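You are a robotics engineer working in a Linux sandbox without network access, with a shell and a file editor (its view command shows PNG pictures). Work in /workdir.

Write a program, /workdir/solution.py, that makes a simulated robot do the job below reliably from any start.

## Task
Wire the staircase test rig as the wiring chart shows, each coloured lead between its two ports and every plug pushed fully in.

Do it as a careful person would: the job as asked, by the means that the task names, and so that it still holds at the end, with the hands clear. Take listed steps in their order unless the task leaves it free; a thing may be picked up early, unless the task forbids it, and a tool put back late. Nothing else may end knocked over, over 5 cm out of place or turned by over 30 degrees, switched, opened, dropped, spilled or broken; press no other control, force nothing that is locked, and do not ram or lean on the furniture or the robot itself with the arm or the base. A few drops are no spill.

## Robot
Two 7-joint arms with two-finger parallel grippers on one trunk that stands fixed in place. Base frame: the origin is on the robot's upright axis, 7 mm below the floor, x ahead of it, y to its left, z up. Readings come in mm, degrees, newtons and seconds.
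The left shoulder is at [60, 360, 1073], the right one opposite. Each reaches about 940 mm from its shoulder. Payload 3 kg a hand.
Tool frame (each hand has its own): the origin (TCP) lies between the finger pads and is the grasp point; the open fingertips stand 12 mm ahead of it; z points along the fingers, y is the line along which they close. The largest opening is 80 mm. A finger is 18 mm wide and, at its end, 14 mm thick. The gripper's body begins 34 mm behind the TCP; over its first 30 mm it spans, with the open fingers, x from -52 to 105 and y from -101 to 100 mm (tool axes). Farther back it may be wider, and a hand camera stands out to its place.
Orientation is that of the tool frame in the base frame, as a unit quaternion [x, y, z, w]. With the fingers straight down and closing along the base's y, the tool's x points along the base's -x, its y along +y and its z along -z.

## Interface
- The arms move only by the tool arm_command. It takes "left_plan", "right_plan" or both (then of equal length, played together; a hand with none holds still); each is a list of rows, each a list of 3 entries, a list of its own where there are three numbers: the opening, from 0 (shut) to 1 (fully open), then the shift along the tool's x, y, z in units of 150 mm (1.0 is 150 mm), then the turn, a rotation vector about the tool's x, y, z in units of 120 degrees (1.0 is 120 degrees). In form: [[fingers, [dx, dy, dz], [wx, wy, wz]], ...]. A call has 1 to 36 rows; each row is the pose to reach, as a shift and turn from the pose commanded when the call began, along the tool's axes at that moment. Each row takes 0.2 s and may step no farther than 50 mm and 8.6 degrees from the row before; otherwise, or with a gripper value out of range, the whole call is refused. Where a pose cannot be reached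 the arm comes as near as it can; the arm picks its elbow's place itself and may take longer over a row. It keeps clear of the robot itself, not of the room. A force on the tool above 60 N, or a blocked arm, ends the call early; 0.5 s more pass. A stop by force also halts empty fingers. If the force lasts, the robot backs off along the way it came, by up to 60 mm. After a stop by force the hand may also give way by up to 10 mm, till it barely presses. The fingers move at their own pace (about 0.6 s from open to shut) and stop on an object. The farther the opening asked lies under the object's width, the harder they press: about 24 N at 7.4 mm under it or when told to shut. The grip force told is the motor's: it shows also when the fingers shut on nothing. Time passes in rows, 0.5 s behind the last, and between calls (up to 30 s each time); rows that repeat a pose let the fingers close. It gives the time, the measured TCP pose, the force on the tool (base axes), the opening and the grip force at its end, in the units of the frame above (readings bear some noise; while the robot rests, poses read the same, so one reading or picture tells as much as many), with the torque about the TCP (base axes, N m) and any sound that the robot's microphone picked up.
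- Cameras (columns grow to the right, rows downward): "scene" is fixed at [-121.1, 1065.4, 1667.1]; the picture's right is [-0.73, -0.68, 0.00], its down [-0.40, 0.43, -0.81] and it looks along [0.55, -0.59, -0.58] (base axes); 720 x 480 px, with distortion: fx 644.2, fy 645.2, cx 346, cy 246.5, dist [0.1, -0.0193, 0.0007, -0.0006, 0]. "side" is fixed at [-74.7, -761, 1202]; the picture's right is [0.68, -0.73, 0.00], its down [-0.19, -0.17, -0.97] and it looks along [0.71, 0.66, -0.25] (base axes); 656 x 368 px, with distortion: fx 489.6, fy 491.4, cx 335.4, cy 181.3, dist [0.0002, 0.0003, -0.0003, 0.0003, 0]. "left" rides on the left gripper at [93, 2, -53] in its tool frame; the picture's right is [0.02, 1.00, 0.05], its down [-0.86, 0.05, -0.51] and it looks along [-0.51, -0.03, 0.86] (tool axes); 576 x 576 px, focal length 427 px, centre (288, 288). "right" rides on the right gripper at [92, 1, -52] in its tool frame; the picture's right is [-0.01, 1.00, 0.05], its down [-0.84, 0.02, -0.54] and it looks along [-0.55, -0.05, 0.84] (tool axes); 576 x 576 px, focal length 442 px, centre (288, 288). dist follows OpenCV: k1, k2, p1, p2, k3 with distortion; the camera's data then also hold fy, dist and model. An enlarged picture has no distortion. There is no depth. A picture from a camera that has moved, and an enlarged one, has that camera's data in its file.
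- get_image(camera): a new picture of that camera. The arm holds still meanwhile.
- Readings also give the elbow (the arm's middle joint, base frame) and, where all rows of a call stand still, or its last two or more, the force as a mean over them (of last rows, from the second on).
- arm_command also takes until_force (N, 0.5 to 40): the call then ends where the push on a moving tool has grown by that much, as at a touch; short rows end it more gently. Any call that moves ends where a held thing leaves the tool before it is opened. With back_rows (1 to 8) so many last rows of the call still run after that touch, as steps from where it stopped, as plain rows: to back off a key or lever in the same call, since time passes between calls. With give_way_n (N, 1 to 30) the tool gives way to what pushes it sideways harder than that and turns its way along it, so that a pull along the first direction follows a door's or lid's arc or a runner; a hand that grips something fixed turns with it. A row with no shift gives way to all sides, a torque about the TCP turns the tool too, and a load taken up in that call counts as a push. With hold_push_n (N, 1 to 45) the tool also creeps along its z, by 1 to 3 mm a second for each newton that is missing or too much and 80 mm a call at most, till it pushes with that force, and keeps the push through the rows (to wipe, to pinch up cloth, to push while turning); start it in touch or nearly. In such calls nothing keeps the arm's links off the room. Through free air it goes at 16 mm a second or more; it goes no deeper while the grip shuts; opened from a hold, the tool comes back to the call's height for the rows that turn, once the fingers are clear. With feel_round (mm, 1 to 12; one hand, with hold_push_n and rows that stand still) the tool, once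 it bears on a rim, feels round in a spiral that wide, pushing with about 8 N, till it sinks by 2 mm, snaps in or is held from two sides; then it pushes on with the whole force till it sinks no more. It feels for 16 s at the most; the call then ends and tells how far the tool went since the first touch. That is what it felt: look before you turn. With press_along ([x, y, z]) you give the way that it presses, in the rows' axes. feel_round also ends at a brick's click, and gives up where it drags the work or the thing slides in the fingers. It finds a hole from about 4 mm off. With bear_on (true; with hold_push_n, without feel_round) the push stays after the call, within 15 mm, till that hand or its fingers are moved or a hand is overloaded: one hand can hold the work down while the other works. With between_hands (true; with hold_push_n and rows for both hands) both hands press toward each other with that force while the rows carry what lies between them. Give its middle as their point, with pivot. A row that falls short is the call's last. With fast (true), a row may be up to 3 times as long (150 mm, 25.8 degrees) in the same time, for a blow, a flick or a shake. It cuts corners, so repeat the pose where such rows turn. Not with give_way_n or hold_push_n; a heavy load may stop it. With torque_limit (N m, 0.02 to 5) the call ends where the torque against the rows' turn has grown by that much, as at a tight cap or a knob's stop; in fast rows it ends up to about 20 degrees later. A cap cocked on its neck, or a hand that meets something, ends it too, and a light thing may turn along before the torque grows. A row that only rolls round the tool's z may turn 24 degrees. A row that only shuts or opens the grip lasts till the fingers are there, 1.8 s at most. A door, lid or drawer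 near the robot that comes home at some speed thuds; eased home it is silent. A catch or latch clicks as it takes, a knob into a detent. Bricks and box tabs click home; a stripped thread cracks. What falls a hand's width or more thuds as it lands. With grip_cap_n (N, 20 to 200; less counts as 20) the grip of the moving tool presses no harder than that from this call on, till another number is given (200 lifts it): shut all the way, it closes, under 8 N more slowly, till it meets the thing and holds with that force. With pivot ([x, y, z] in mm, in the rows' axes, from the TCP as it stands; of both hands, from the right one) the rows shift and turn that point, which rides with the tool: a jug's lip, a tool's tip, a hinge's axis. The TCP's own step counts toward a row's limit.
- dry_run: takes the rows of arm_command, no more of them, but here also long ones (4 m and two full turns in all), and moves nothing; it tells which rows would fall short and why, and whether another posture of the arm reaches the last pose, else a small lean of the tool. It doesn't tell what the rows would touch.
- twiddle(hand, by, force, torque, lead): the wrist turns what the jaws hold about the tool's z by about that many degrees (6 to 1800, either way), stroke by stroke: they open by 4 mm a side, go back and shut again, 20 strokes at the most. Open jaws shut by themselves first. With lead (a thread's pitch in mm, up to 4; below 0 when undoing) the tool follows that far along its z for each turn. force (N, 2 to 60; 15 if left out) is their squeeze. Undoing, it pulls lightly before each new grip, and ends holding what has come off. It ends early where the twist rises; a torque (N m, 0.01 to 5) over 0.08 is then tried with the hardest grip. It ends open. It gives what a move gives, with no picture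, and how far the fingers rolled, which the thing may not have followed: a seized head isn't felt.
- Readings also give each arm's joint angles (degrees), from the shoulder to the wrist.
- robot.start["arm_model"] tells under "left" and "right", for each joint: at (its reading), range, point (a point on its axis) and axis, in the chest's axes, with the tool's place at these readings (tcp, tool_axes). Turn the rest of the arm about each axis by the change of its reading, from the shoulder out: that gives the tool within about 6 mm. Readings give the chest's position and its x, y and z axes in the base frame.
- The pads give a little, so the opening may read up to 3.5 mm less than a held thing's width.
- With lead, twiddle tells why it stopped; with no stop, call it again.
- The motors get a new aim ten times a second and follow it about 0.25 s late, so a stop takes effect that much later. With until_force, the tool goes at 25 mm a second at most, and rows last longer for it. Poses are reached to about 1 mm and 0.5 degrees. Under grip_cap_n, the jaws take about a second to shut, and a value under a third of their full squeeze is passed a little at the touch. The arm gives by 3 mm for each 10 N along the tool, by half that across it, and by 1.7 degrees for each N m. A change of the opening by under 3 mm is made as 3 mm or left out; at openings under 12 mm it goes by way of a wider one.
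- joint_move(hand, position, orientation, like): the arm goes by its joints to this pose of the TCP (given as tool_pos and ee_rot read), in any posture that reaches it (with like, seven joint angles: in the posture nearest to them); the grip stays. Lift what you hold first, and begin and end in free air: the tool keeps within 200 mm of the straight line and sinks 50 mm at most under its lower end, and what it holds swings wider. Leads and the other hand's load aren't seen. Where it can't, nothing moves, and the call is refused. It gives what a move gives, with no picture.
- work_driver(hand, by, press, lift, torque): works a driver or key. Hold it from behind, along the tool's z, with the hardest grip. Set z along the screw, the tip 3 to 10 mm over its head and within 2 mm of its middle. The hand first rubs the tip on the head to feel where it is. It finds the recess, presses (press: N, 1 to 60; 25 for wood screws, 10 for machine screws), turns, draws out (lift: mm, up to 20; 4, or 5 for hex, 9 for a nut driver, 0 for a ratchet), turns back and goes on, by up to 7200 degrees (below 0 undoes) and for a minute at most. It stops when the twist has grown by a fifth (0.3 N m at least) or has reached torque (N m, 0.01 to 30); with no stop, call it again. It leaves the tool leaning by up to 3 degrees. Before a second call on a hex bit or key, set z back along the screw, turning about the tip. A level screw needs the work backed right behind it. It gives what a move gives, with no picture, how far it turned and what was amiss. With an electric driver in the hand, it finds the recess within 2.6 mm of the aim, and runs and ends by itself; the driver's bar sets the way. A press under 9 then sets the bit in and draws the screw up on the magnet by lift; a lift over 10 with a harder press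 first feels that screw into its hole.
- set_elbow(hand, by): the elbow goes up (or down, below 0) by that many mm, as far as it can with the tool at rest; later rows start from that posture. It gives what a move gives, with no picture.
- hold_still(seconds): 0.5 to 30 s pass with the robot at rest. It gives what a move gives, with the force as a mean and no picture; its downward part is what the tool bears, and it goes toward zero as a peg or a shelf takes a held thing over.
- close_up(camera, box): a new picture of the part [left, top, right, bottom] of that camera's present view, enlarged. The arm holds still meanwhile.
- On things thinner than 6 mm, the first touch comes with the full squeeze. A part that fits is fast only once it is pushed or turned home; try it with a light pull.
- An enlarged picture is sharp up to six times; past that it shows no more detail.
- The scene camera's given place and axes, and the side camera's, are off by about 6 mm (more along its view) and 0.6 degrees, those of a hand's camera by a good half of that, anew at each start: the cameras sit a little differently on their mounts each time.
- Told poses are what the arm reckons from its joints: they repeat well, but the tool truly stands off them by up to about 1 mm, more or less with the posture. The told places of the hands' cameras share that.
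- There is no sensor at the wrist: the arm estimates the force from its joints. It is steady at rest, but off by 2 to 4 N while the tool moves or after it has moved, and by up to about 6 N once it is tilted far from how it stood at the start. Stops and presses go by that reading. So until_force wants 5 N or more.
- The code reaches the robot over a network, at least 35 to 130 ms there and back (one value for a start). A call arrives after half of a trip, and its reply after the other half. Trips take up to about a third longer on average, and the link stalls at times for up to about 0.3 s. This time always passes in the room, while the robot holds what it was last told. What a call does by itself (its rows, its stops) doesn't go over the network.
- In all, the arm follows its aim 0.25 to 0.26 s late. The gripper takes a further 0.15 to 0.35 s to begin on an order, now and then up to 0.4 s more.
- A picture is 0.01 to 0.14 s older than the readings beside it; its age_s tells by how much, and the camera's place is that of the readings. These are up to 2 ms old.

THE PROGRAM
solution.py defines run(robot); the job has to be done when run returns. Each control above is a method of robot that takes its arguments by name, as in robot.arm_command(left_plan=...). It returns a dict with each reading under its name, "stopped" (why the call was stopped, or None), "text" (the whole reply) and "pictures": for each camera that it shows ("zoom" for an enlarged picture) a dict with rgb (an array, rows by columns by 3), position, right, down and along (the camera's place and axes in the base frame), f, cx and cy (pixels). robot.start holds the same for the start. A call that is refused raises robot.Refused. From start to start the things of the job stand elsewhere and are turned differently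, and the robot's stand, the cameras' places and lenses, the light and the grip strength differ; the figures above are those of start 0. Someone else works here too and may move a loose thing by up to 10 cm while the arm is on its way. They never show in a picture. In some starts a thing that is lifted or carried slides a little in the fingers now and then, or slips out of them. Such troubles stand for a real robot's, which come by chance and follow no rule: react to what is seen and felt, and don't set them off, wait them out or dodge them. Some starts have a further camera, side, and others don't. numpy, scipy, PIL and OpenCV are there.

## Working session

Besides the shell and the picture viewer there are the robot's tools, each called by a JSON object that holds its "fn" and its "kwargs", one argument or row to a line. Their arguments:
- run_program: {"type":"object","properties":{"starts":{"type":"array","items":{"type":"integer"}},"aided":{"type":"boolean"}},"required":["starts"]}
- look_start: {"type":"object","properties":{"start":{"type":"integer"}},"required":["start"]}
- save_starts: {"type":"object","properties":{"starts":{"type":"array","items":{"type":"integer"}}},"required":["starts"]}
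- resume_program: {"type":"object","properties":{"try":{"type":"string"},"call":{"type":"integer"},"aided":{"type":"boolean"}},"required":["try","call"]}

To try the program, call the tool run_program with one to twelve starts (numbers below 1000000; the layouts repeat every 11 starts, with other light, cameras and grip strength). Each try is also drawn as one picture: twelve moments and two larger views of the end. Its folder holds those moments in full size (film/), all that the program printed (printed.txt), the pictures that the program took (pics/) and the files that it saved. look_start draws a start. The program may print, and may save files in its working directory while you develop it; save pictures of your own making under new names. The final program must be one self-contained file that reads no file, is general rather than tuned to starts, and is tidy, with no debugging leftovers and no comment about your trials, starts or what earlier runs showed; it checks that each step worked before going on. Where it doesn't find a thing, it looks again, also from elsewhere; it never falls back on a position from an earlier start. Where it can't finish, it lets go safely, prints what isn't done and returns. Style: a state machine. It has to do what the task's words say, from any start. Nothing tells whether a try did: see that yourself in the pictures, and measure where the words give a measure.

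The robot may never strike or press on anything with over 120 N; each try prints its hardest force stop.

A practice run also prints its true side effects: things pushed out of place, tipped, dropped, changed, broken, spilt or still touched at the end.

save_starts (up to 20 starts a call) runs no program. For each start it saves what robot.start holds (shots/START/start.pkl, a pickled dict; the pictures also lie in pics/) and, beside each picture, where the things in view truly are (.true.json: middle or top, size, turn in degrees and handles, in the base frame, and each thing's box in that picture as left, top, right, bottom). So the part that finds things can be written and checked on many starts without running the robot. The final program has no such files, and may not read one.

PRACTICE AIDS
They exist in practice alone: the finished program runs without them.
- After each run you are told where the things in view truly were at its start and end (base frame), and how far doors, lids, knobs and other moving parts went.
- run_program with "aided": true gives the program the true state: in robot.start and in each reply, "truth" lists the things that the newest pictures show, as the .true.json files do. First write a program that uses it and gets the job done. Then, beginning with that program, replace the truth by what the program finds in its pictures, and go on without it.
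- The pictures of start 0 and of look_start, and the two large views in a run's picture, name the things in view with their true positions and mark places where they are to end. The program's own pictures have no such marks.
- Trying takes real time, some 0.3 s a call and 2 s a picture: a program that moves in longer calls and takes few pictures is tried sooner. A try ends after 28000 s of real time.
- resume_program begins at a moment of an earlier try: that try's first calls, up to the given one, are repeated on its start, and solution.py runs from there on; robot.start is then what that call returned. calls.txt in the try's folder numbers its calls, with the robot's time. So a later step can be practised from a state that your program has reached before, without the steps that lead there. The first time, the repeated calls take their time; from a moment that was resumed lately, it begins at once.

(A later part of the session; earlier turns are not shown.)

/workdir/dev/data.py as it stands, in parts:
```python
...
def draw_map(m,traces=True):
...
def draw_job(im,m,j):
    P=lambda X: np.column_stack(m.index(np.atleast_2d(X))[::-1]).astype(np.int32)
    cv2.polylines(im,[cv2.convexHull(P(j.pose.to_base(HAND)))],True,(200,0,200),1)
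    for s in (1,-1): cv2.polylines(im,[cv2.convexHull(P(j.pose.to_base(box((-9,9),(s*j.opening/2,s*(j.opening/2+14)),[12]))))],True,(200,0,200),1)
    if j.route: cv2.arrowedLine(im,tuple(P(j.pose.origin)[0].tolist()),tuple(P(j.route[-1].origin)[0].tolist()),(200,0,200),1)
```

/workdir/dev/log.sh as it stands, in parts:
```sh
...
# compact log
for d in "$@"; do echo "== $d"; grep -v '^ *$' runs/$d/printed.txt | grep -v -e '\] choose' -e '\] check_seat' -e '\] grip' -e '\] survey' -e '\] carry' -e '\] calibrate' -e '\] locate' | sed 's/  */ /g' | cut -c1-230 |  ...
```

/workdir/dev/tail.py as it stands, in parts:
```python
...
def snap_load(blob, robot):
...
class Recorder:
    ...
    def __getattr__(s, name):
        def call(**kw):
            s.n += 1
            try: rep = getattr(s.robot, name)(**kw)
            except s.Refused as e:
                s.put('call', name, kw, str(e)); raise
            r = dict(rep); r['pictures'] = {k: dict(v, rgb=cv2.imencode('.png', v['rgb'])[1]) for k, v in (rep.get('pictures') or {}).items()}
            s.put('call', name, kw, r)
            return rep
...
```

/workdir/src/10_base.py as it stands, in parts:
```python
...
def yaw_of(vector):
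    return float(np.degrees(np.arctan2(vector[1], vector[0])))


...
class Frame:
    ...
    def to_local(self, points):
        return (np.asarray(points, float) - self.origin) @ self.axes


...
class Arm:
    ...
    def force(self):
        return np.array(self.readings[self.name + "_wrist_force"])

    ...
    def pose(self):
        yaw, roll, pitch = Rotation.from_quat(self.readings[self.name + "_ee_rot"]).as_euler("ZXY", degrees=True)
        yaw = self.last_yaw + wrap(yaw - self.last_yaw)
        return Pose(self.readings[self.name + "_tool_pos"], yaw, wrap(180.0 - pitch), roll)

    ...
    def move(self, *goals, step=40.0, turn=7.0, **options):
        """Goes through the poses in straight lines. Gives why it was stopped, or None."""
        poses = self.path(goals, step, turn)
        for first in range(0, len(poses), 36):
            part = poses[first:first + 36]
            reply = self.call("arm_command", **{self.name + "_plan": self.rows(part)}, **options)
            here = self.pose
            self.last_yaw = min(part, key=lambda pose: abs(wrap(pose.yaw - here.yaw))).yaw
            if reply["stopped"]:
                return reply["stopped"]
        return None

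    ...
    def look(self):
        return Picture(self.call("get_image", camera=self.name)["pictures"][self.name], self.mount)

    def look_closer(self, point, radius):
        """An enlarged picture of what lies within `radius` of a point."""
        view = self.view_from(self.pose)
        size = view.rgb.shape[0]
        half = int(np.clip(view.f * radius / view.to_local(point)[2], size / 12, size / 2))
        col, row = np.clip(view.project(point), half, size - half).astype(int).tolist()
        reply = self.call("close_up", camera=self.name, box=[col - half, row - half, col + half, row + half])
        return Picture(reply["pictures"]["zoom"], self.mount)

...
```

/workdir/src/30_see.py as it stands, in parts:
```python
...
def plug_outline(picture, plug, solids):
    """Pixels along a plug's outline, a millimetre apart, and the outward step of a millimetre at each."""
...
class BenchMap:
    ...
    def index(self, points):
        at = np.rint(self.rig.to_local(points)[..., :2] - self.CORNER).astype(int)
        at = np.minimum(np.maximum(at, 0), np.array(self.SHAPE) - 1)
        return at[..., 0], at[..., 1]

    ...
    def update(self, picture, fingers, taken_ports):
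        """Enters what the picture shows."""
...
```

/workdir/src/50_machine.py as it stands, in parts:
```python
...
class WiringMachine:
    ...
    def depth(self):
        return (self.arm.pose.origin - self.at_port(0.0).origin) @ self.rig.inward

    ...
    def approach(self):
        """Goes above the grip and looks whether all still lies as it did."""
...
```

```bash
cd /workdir && cat > dev/replay.py <<'E'
exec(open('/workdir/dev/data.py').read())
exec(open('/workdir/dev/tail.py').read())
np.set_printoptions(precision=2,suppress=True,linewidth=200)
class Done(Exception): pass
class Rec:
    def __init__(s,run):
        s.run=run; s.calls=[]; s.states=[]
        with open(f'/workdir/runs/{run}/record.pkl','rb') as f:
            while True:
                try: it=pickle.load(f)
                except Exception: break
                (s.calls if it[0]=='call' else s.states).append(it[1:])
    def reply(s,i):
        r=s.calls[i][2]
        if isinstance(r,str): return r
        r=dict(r); r['pictures']={k:dict(v,rgb=cv2.imdecode(v['rgb'],1)) for k,v in r['pictures'].items()}; return r
    def at(s,name=None,n=None):
        return [k for k,(a,b,_) in enumerate(s.states) if (name is None or a==name) and (n is None or b==n)]
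    def machine(s,k):
        name,n,blob=s.states[k]; return snap_load(blob,Fake(s,n))
    def pics(s,lo=0,hi=10**9):
        return [i for i,c in enumerate(s.calls) if lo<=i<hi and c[0] in('get_image','close_up') and not isinstance(c[2],str)]
    def img(s,i):
        c=s.calls[i]; return s.reply(i)['pictures']['zoom' if c[0]=='close_up' else c[1]['camera']]['rgb'][...,::-1].copy()
class Fake:
    class Refused(Exception): pass
    def __init__(s,rec,n): s.rec,s.n=rec,n
    def __getattr__(s,name):
        if name.startswith('__') or name=='put': raise AttributeError
        def call(**kw):
            k=s.n
            if name in('get_image','close_up'):
                while k<len(s.rec.calls) and s.rec.calls[k][0] not in('get_image','close_up'): k+=1
            elif k<len(s.rec.calls) and s.rec.calls[k][0]!=name and name=='arm_command': return s.rec.reply(k-1)
            if k>=len(s.rec.calls) or s.rec.calls[k][0]!=name: raise Done(name)
            s.n=k+1; r=s.rec.reply(k)
            if isinstance(r,str): raise s.Refused(r)
            return r
        return call
def tile(ims,cols,w=None,out='/workdir/tmp/m.png',labels=None):
    L=[]
    for k,im in enumerate(ims):
        if w: im=cv2.resize(im,(w,int(w*im.shape[0]/im.shape[1])),interpolation=cv2.INTER_AREA)
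        im=np.ascontiguousarray(im)
        if labels: cv2.putText(im,str(labels[k]),(3,12),0,0.42,(0,255,255),1)
        L.append(im)
    h=max(i.shape[0] for i in L); W=max(i.shape[1] for i in L)
    L=[np.pad(i,((0,h-i.shape[0]),(0,W-i.shape[1]),(0,0))) for i in L]
    while len(L)%cols: L.append(L[0]*0)
    cv2.imwrite(out,np.vstack([np.hstack(L[i:i+cols]) for i in range(0,len(L),cols)]))
def draw_fit(pic,plug,solids,hidden=None,im=None,col=(0,255,0)):
    im=pic.rgb[...,::-1].copy() if im is None else im
    if hidden is not None: cv2.drawContours(im,cv2.findContours(hidden.astype(np.uint8),1,2)[0],-1,(255,0,255),1)
    for p in plug_outline(pic,plug,solids)[0]: cv2.circle(im,tuple(p.round().astype(int).tolist()),1,col,-1)
    return im
FITS=[]; _fit=fit_plug
def fit_plug(picture,likeness,hidden,plug,solids,axis,stages):
    r=_fit(picture,likeness,hidden,plug,solids,axis,stages); FITS.append((picture,likeness,hidden,plug,solids,r)); del FITS[:-12]; return r
E
cat > dev/pics.py <<'E'
exec(open('/workdir/dev/replay.py').read())
# usage: pics.py cols width run:lo:hi ...
ims=[];lab=[]
for a in sys.argv[3:]:
    run,lo,hi=a.split(':'); R=Rec(run)
    for i in R.pics(int(lo),int(hi)): ims.append(R.img(i)); lab.append(f'{run} {i}')
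tile(ims,int(sys.argv[1]),int(sys.argv[2]),labels=lab)
E
cat > tmp/t4.py <<'E'
exec(open('/workdir/dev/replay.py').read())
ims=[];lab=[]
for run in sys.argv[1:]:
    R=Rec(run)
    for k in sorted(R.at('aim')+R.at('check_seat')):
        M=R.machine(k); name=R.states[k][0]
        try: getattr(M,name)()
        except Done: pass
        p,l,h,p0,sol,(pl,sh,ln)=FITS[-1]
        ims.append(draw_fit(p,pl,sol,h)[150:430]); lab.append(f'{run} {R.states[k][1]} {sh:.2f} {ln:.0f} {M.sight_offset}')
tile(ims,4,480,labels=lab)
E
python3 tmp/t4.py 009_start{0,1,2,4}; cp tmp/m.png tmp/m1.png; python3 dev/pics.py 5 384 009_start4:73:106 009_start2:109:152
```

```text
   gap 0 -1.2
   gap 5 -0.8
   gap 2 0.2
   gap 3 0.4
   gap 0 -0.8
   gap 5 -1.0
   gap 1 -0.2
   gap 1 -0.2
```

View /workdir/tmp/m1.png

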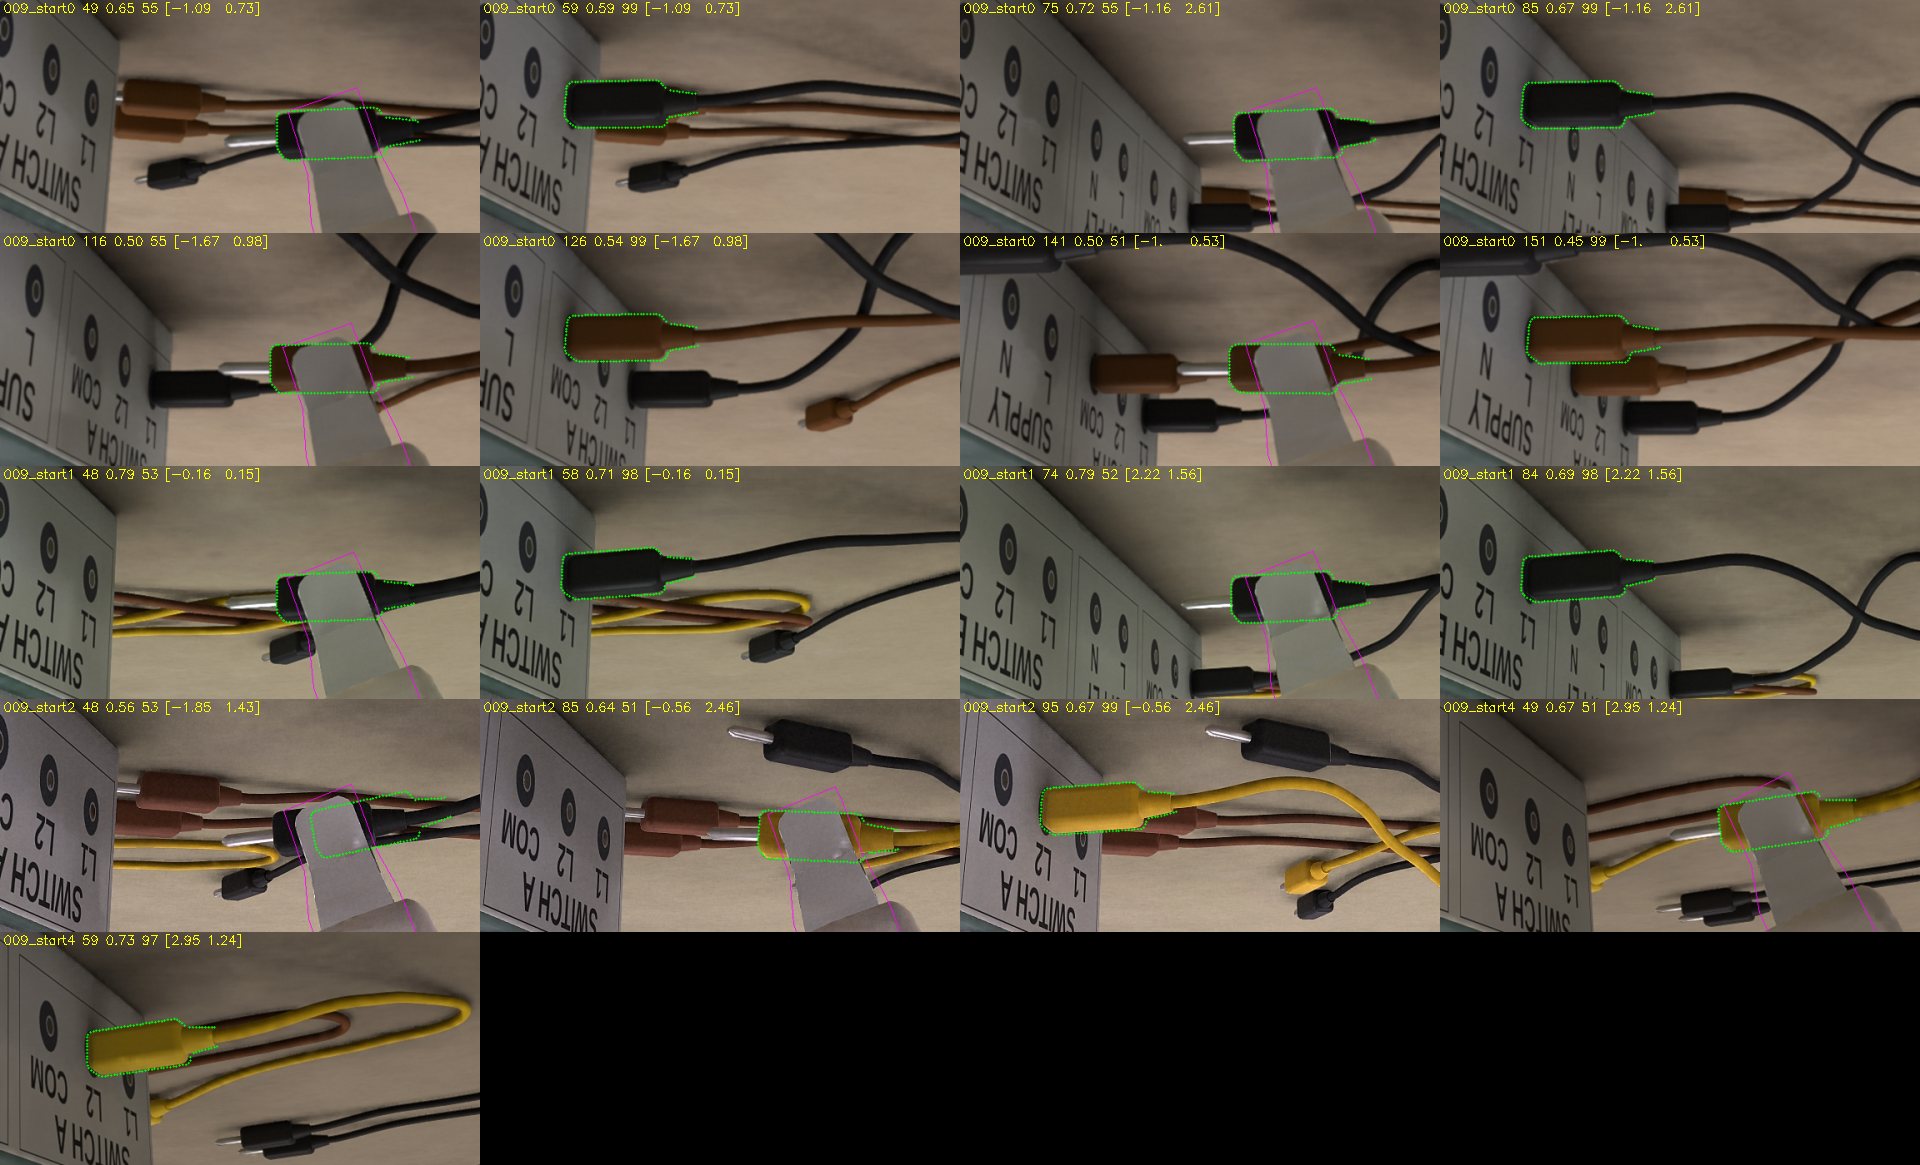

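View /workdir/tmp/m.png

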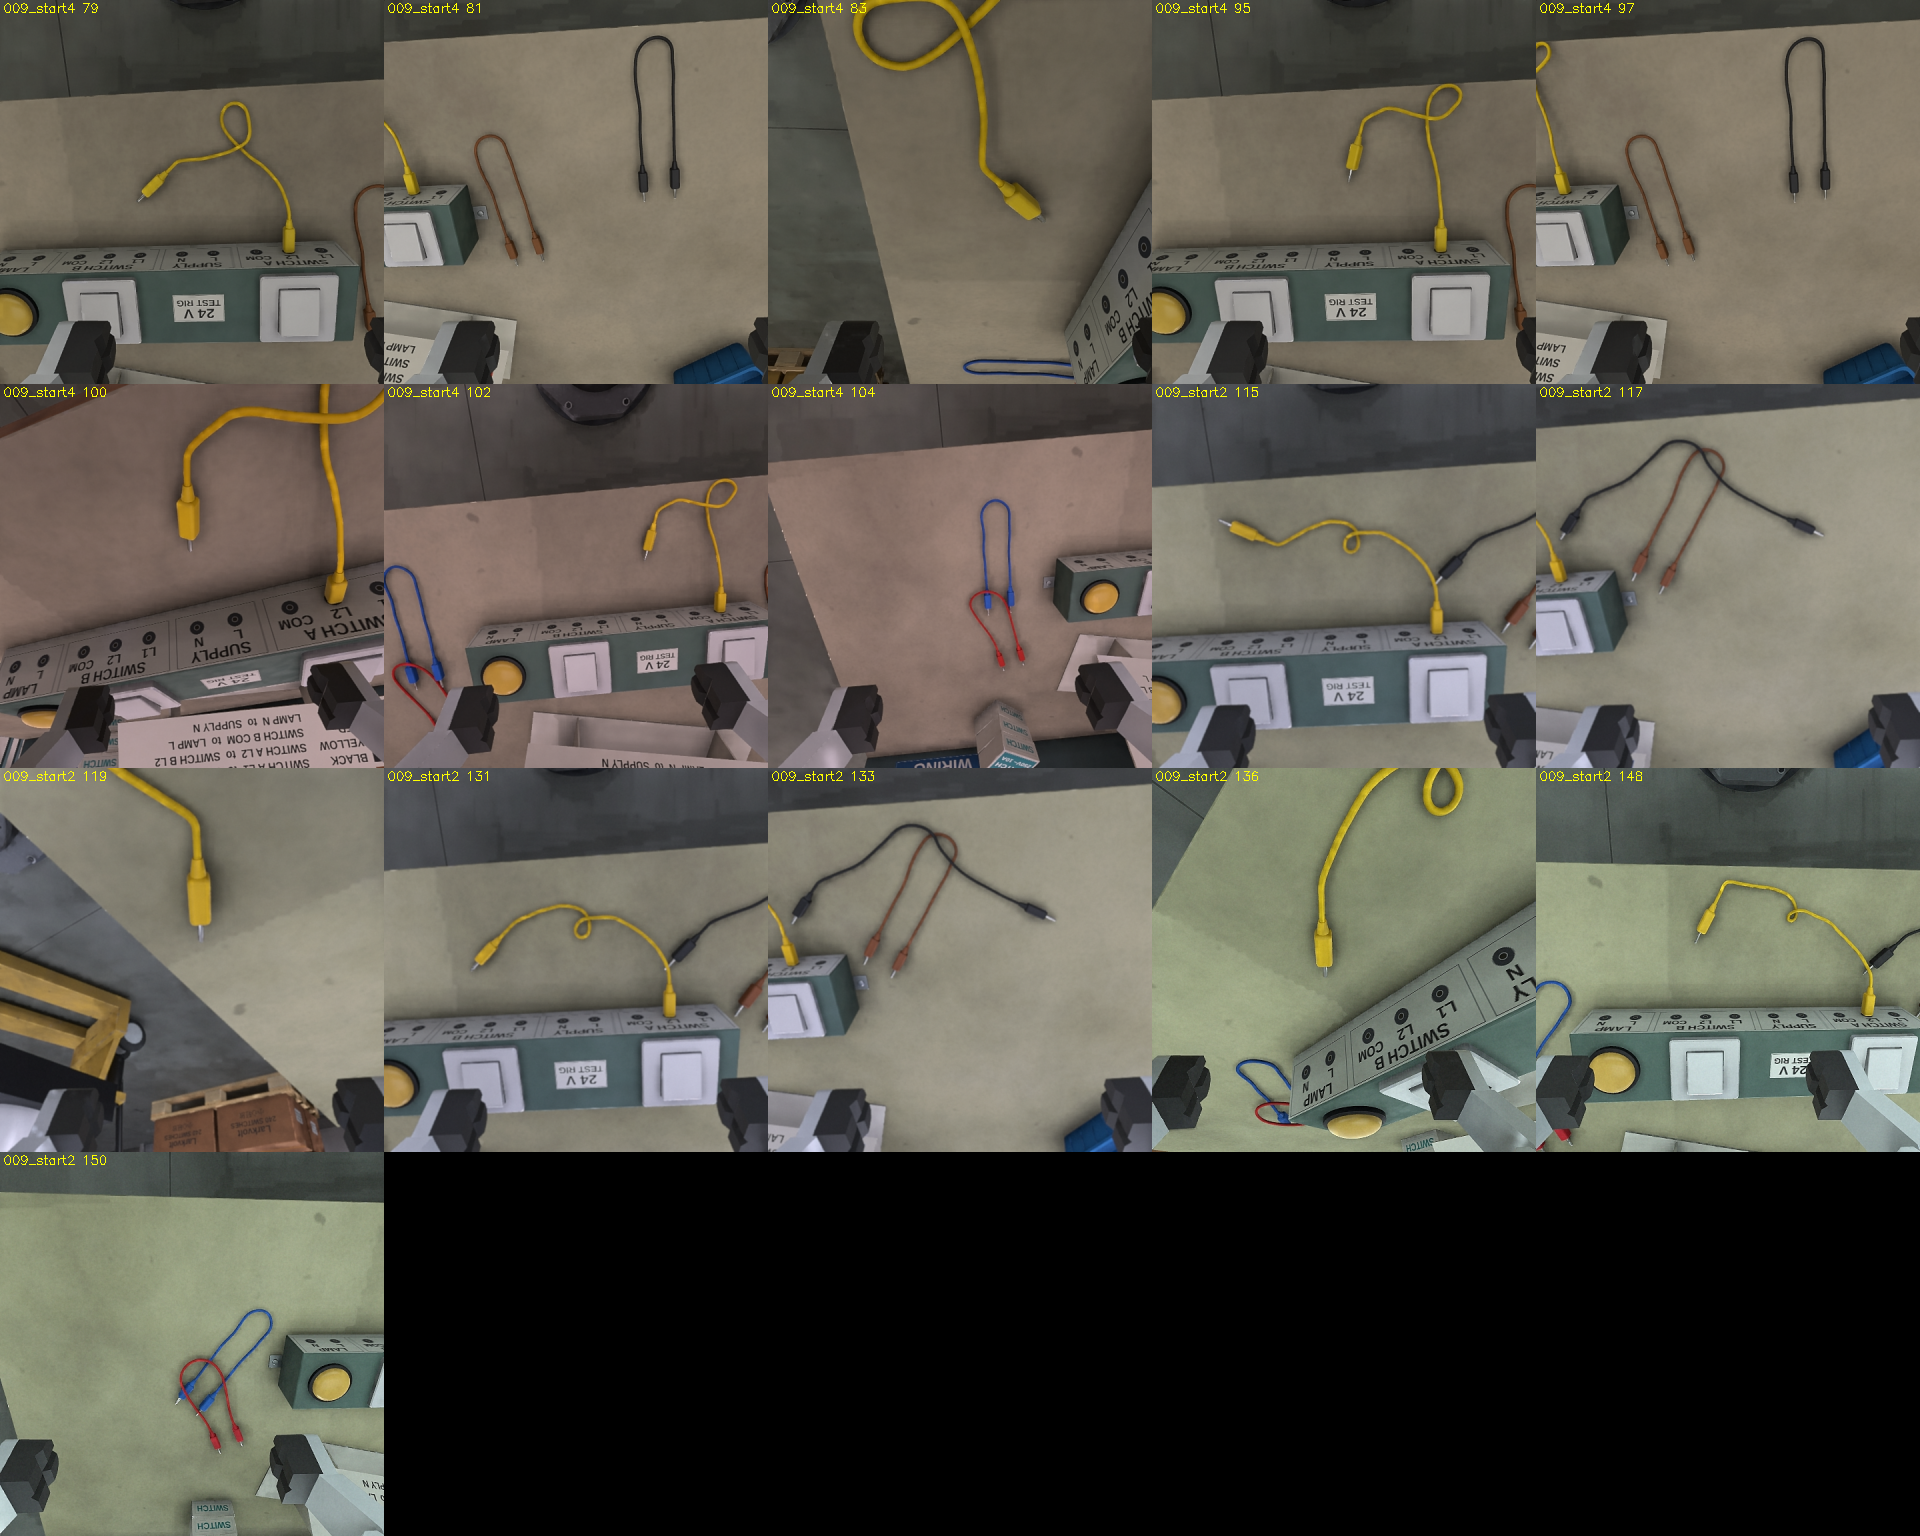

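```bash
cd /workdir && cat > tmp/t5.py <<'E'
exec(open('/workdir/dev/replay.py').read())
for run in sys.argv[1:]:
    R=Rec(run)
    for k in R.at('push'):
        M=R.machine(k); n=R.states[k][1]; h=M.arm.name; out=[]
        for i in range(n-1,n+3):
            r=R.calls[i][2]; M.arm.readings.update(r); out.append(f"d {M.depth():.1f} F {-M.arm.force@M.rig.inward:.0f} op {M.arm.opening} {'S' if r['stopped'] else '-'}")
        print(run,n,M.port,f"{M.rig.scale*15:.1f}",R.calls[n][2][h+'_gripper_force'],' | '.join(out))
if len(sys.argv)<6: print(R.calls[n][2]['text'][:700])
E
python3 tmp/t5.py 009_start{0,1,2,4}
cat > tmp/t6.py <<'E'
exec(open('/workdir/dev/replay.py').read())
ims=[]
_lc=label_colours
def label_colours(ratio):
    global RATIO; RATIO=ratio
    l=_lc(ratio); ims.append(PAL[l]); return l
for a in sys.argv[1:]:
    run,n=a.split(':'); R=Rec(run); k=R.at('approach',int(n))[0]; M=R.machine(k); j=M.job
    ims.append(R.img(R.pics(int(n))[0]))
    print(M.approach().__name__)
    im=draw_map(M.map); draw_job(im,M.map,j); c=int(np.clip(M.map.index(j.pose.origin)[1],288,1640-288)); ims.append(im[:576,c-288:c+288])
    print(RATIO[200,282],RATIO[130,282])
tile(ims,3,480)
E
python3 tmp/t6.py 009_start4:98 009_start1:106 009_start1:128
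```

```text
009_start0 55 0 15.3 23.7 d 7.3 F 6 op 11.8 - | d 14.5 F 33 op 11.8 - | d 14.5 F 16 op 11.8 - | d 14.6 F 0 op 21.8 -
009_start0 81 5 15.3 23.9 d 6.5 F 7 op 11.8 - | d 15.2 F 30 op 11.8 - | d 15.2 F 18 op 11.8 - | d 15.2 F 0 op 21.8 -
009_start0 122 2 15.3 23.7 d 5.6 F -3 op 11.8 S | d 13.6 F 22 op 11.8 - | d 14.6 F 12 op 11.8 - | d 14.7 F 1 op 21.8 -
009_start0 147 3 15.3 24.0 d 7.0 F 6 op 11.8 - | d 14.9 F 31 op 11.8 - | d 14.9 F 20 op 11.8 - | d 15.0 F 0 op 21.8 -
009_start1 54 0 15.1 26.8 d 7.3 F 4 op 11.9 - | d 15.4 F 28 op 11.9 - | d 15.4 F 13 op 11.9 - | d 15.5 F -1 op 21.8 -
009_start1 80 5 15.1 27.2 d 7.9 F 5 op 11.9 - | d 16.0 F 29 op 11.9 - | d 16.0 F 14 op 11.9 - | d 16.1 F 1 op 21.8 -
009_start2 91 1 15.2 39.3 d 9.3 F 4 op 11.9 - | d 15.4 F 26 op 11.6 - | d 15.4 F 14 op 11.6 - | d 15.4 F 2 op 21.8 -
009_start4 55 1 15.1 43.3 d 6.7 F 9 op 11.6 - | d 15.1 F 30 op 11.6 - | d 15.1 F 19 op 11.6 - | d 15.0 F 1 op 21.5 -
clock: 96.6
left_tool_pos: [709.2, 5.2, 773.4]
left_ee_rot: [0.044, 0.987, -0.004, 0.152]
left_wrist_force: [-29.6, 10.2, 10.8]
left_wrist_torque: [-0.29, -0.29, -0.06]
left_opening: 11.6
left_gripper_force: 43.3
left_joint angles: [27.1, 52.2, 1.7, 89.5, -21.1, 23.6, 41.1]
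left_elbow: [325.9, 220.9, 1201.1]
right_tool_pos: [604.6, -233.5, 857.2]
right_ee_rot: [-0.579, 0.776, 0.15, 0.201]
right_wrist_force: [-0.3, 1.0, 0.4]
right_wrist_torque: [-0.13, 0.04, 0.14]
right_opening: 80.0
right_gripper_force: 0.0
right_joint angles: [129.9, -37.0, -124.0, 133.3, -6.7, 16.2, -69.3]
right_elbow: [257.8, -490.0, 1297.9]
left joints allow a turn about the tool's z of: [270.0, -120.0]
chest position: [
survey
[1.62 1.44 0.28] [1.57 1.35 0.21]
survey
[0.74 0.74 0.75] [0.79 0.73 0.73]
grip
[0.78 0.78 0.8 ] [1.48 1.36 0.36]
```

View /workdir/tmp/m.png

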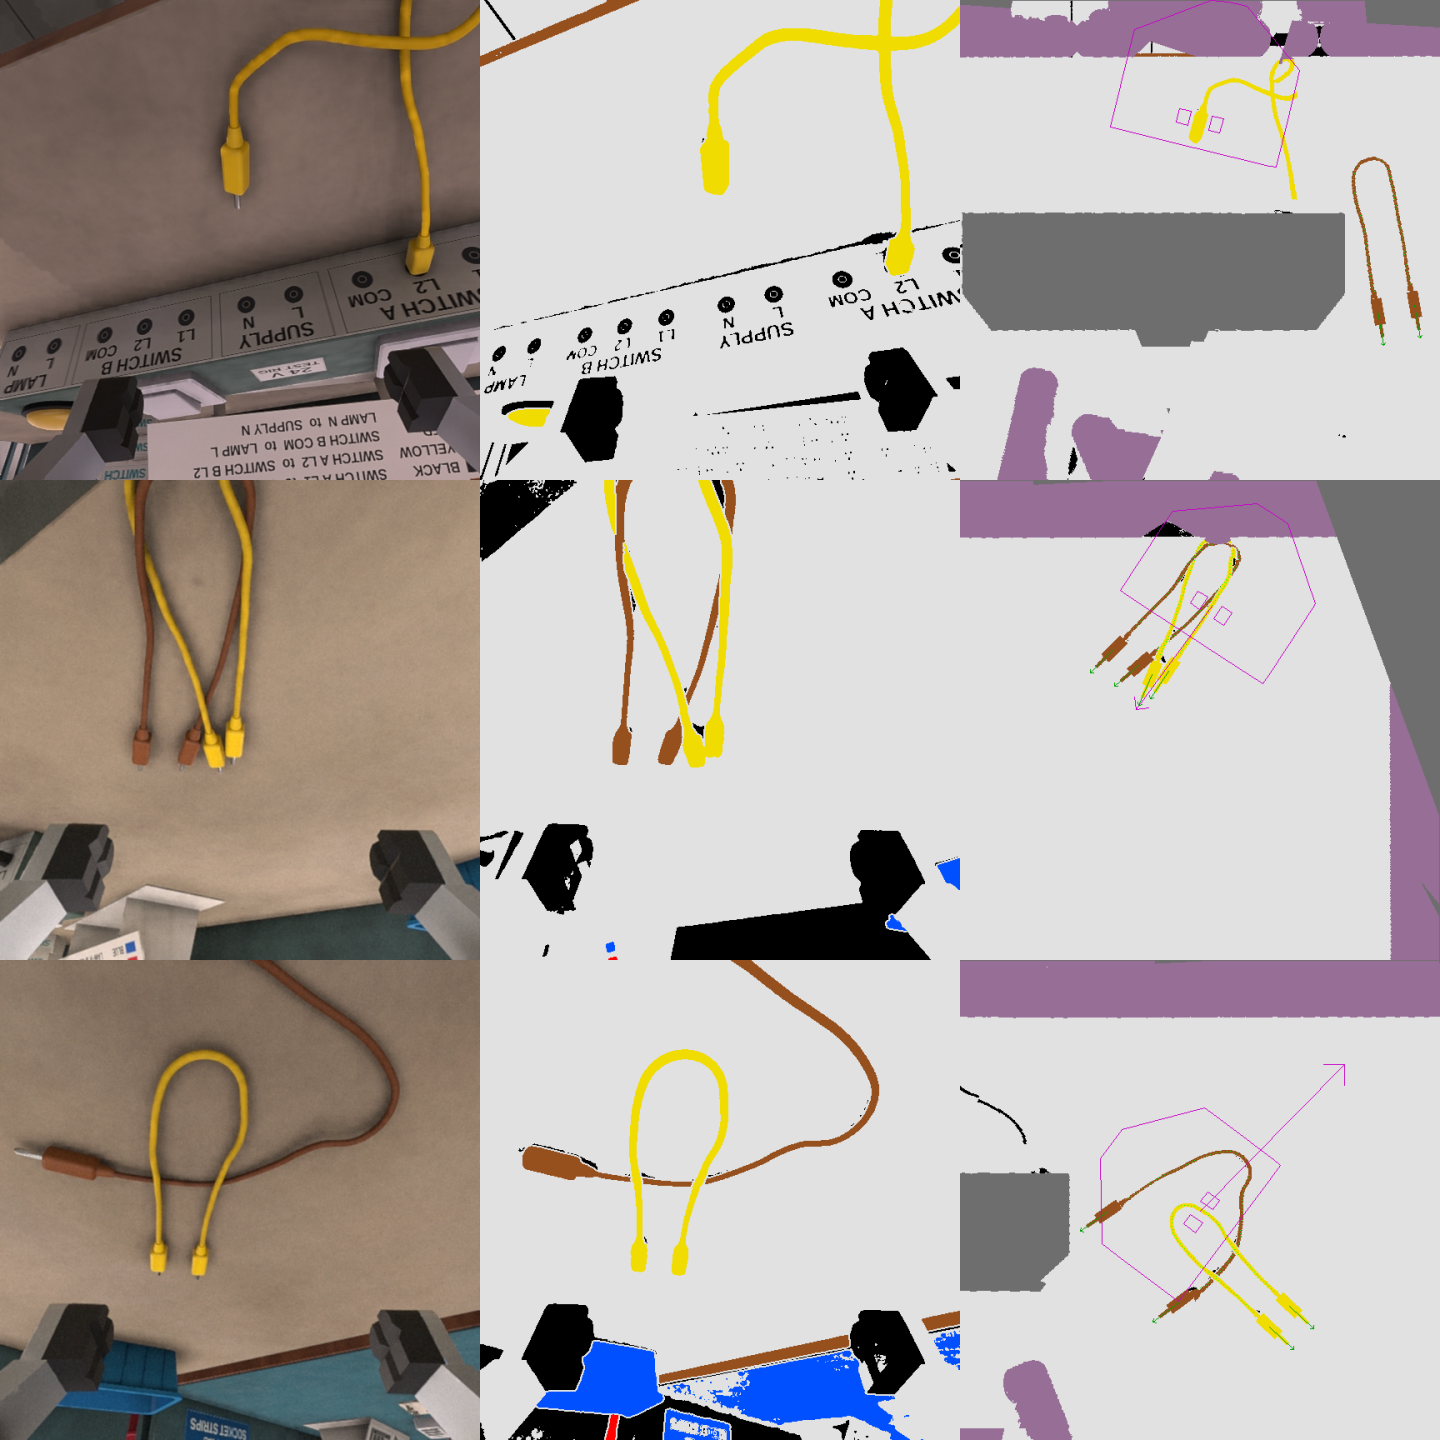

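```bash
cd /workdir && cat > tmp/t7.py <<'E'
exec(open('/workdir/dev/replay.py').read())
R=Rec('009_start4'); k=R.at('approach',98)[0]; M=R.machine(k); M.approach()
ims=[]
for p,l,h,p0,sol,(pl,sh,ln) in FITS: print(sh,ln,M.rig.to_local(p0.origin),M.rig.to_local(pl.origin),yaw_of(pl.axes[:,0])); ims.append(draw_fit(p,pl,sol)[50:300,150:400])
tile(ims,4,400)
print([t for t in R.calls[100][2]['truth'] if 'yellow plug' in t['name']])
E
python3 tmp/t7.py
```

```text
0.4304291 99.0 [-97.68  55.79 -22.96] [-97.39  50.94 -22.96] -21.0
0.43653014 99.0 [-88.54  53.37 -22.96] [-97.64  50.76 -22.96] -21.0
0.4357717 100.0 [-106.61   58.19  -22.96] [-97.66  51.02 -22.96] -21.0
[{'name': 'yellow plug', 'centre': [608.0, -86.0, 745.0], 'size': [12.0, 12.0, 56.0], 'yaw': -111.0, 'tilt': 90, 'foot_top_z': [737.0, 753.0]}, {'name': 'yellow plug', 'centre': [716.0, 4.0, 765.0], 'size': [12.0, 12.0, 56.0], 'yaw': -95.0, 'tilt': 90, 'foot_top_z': [759.0, 772.0]}]
```

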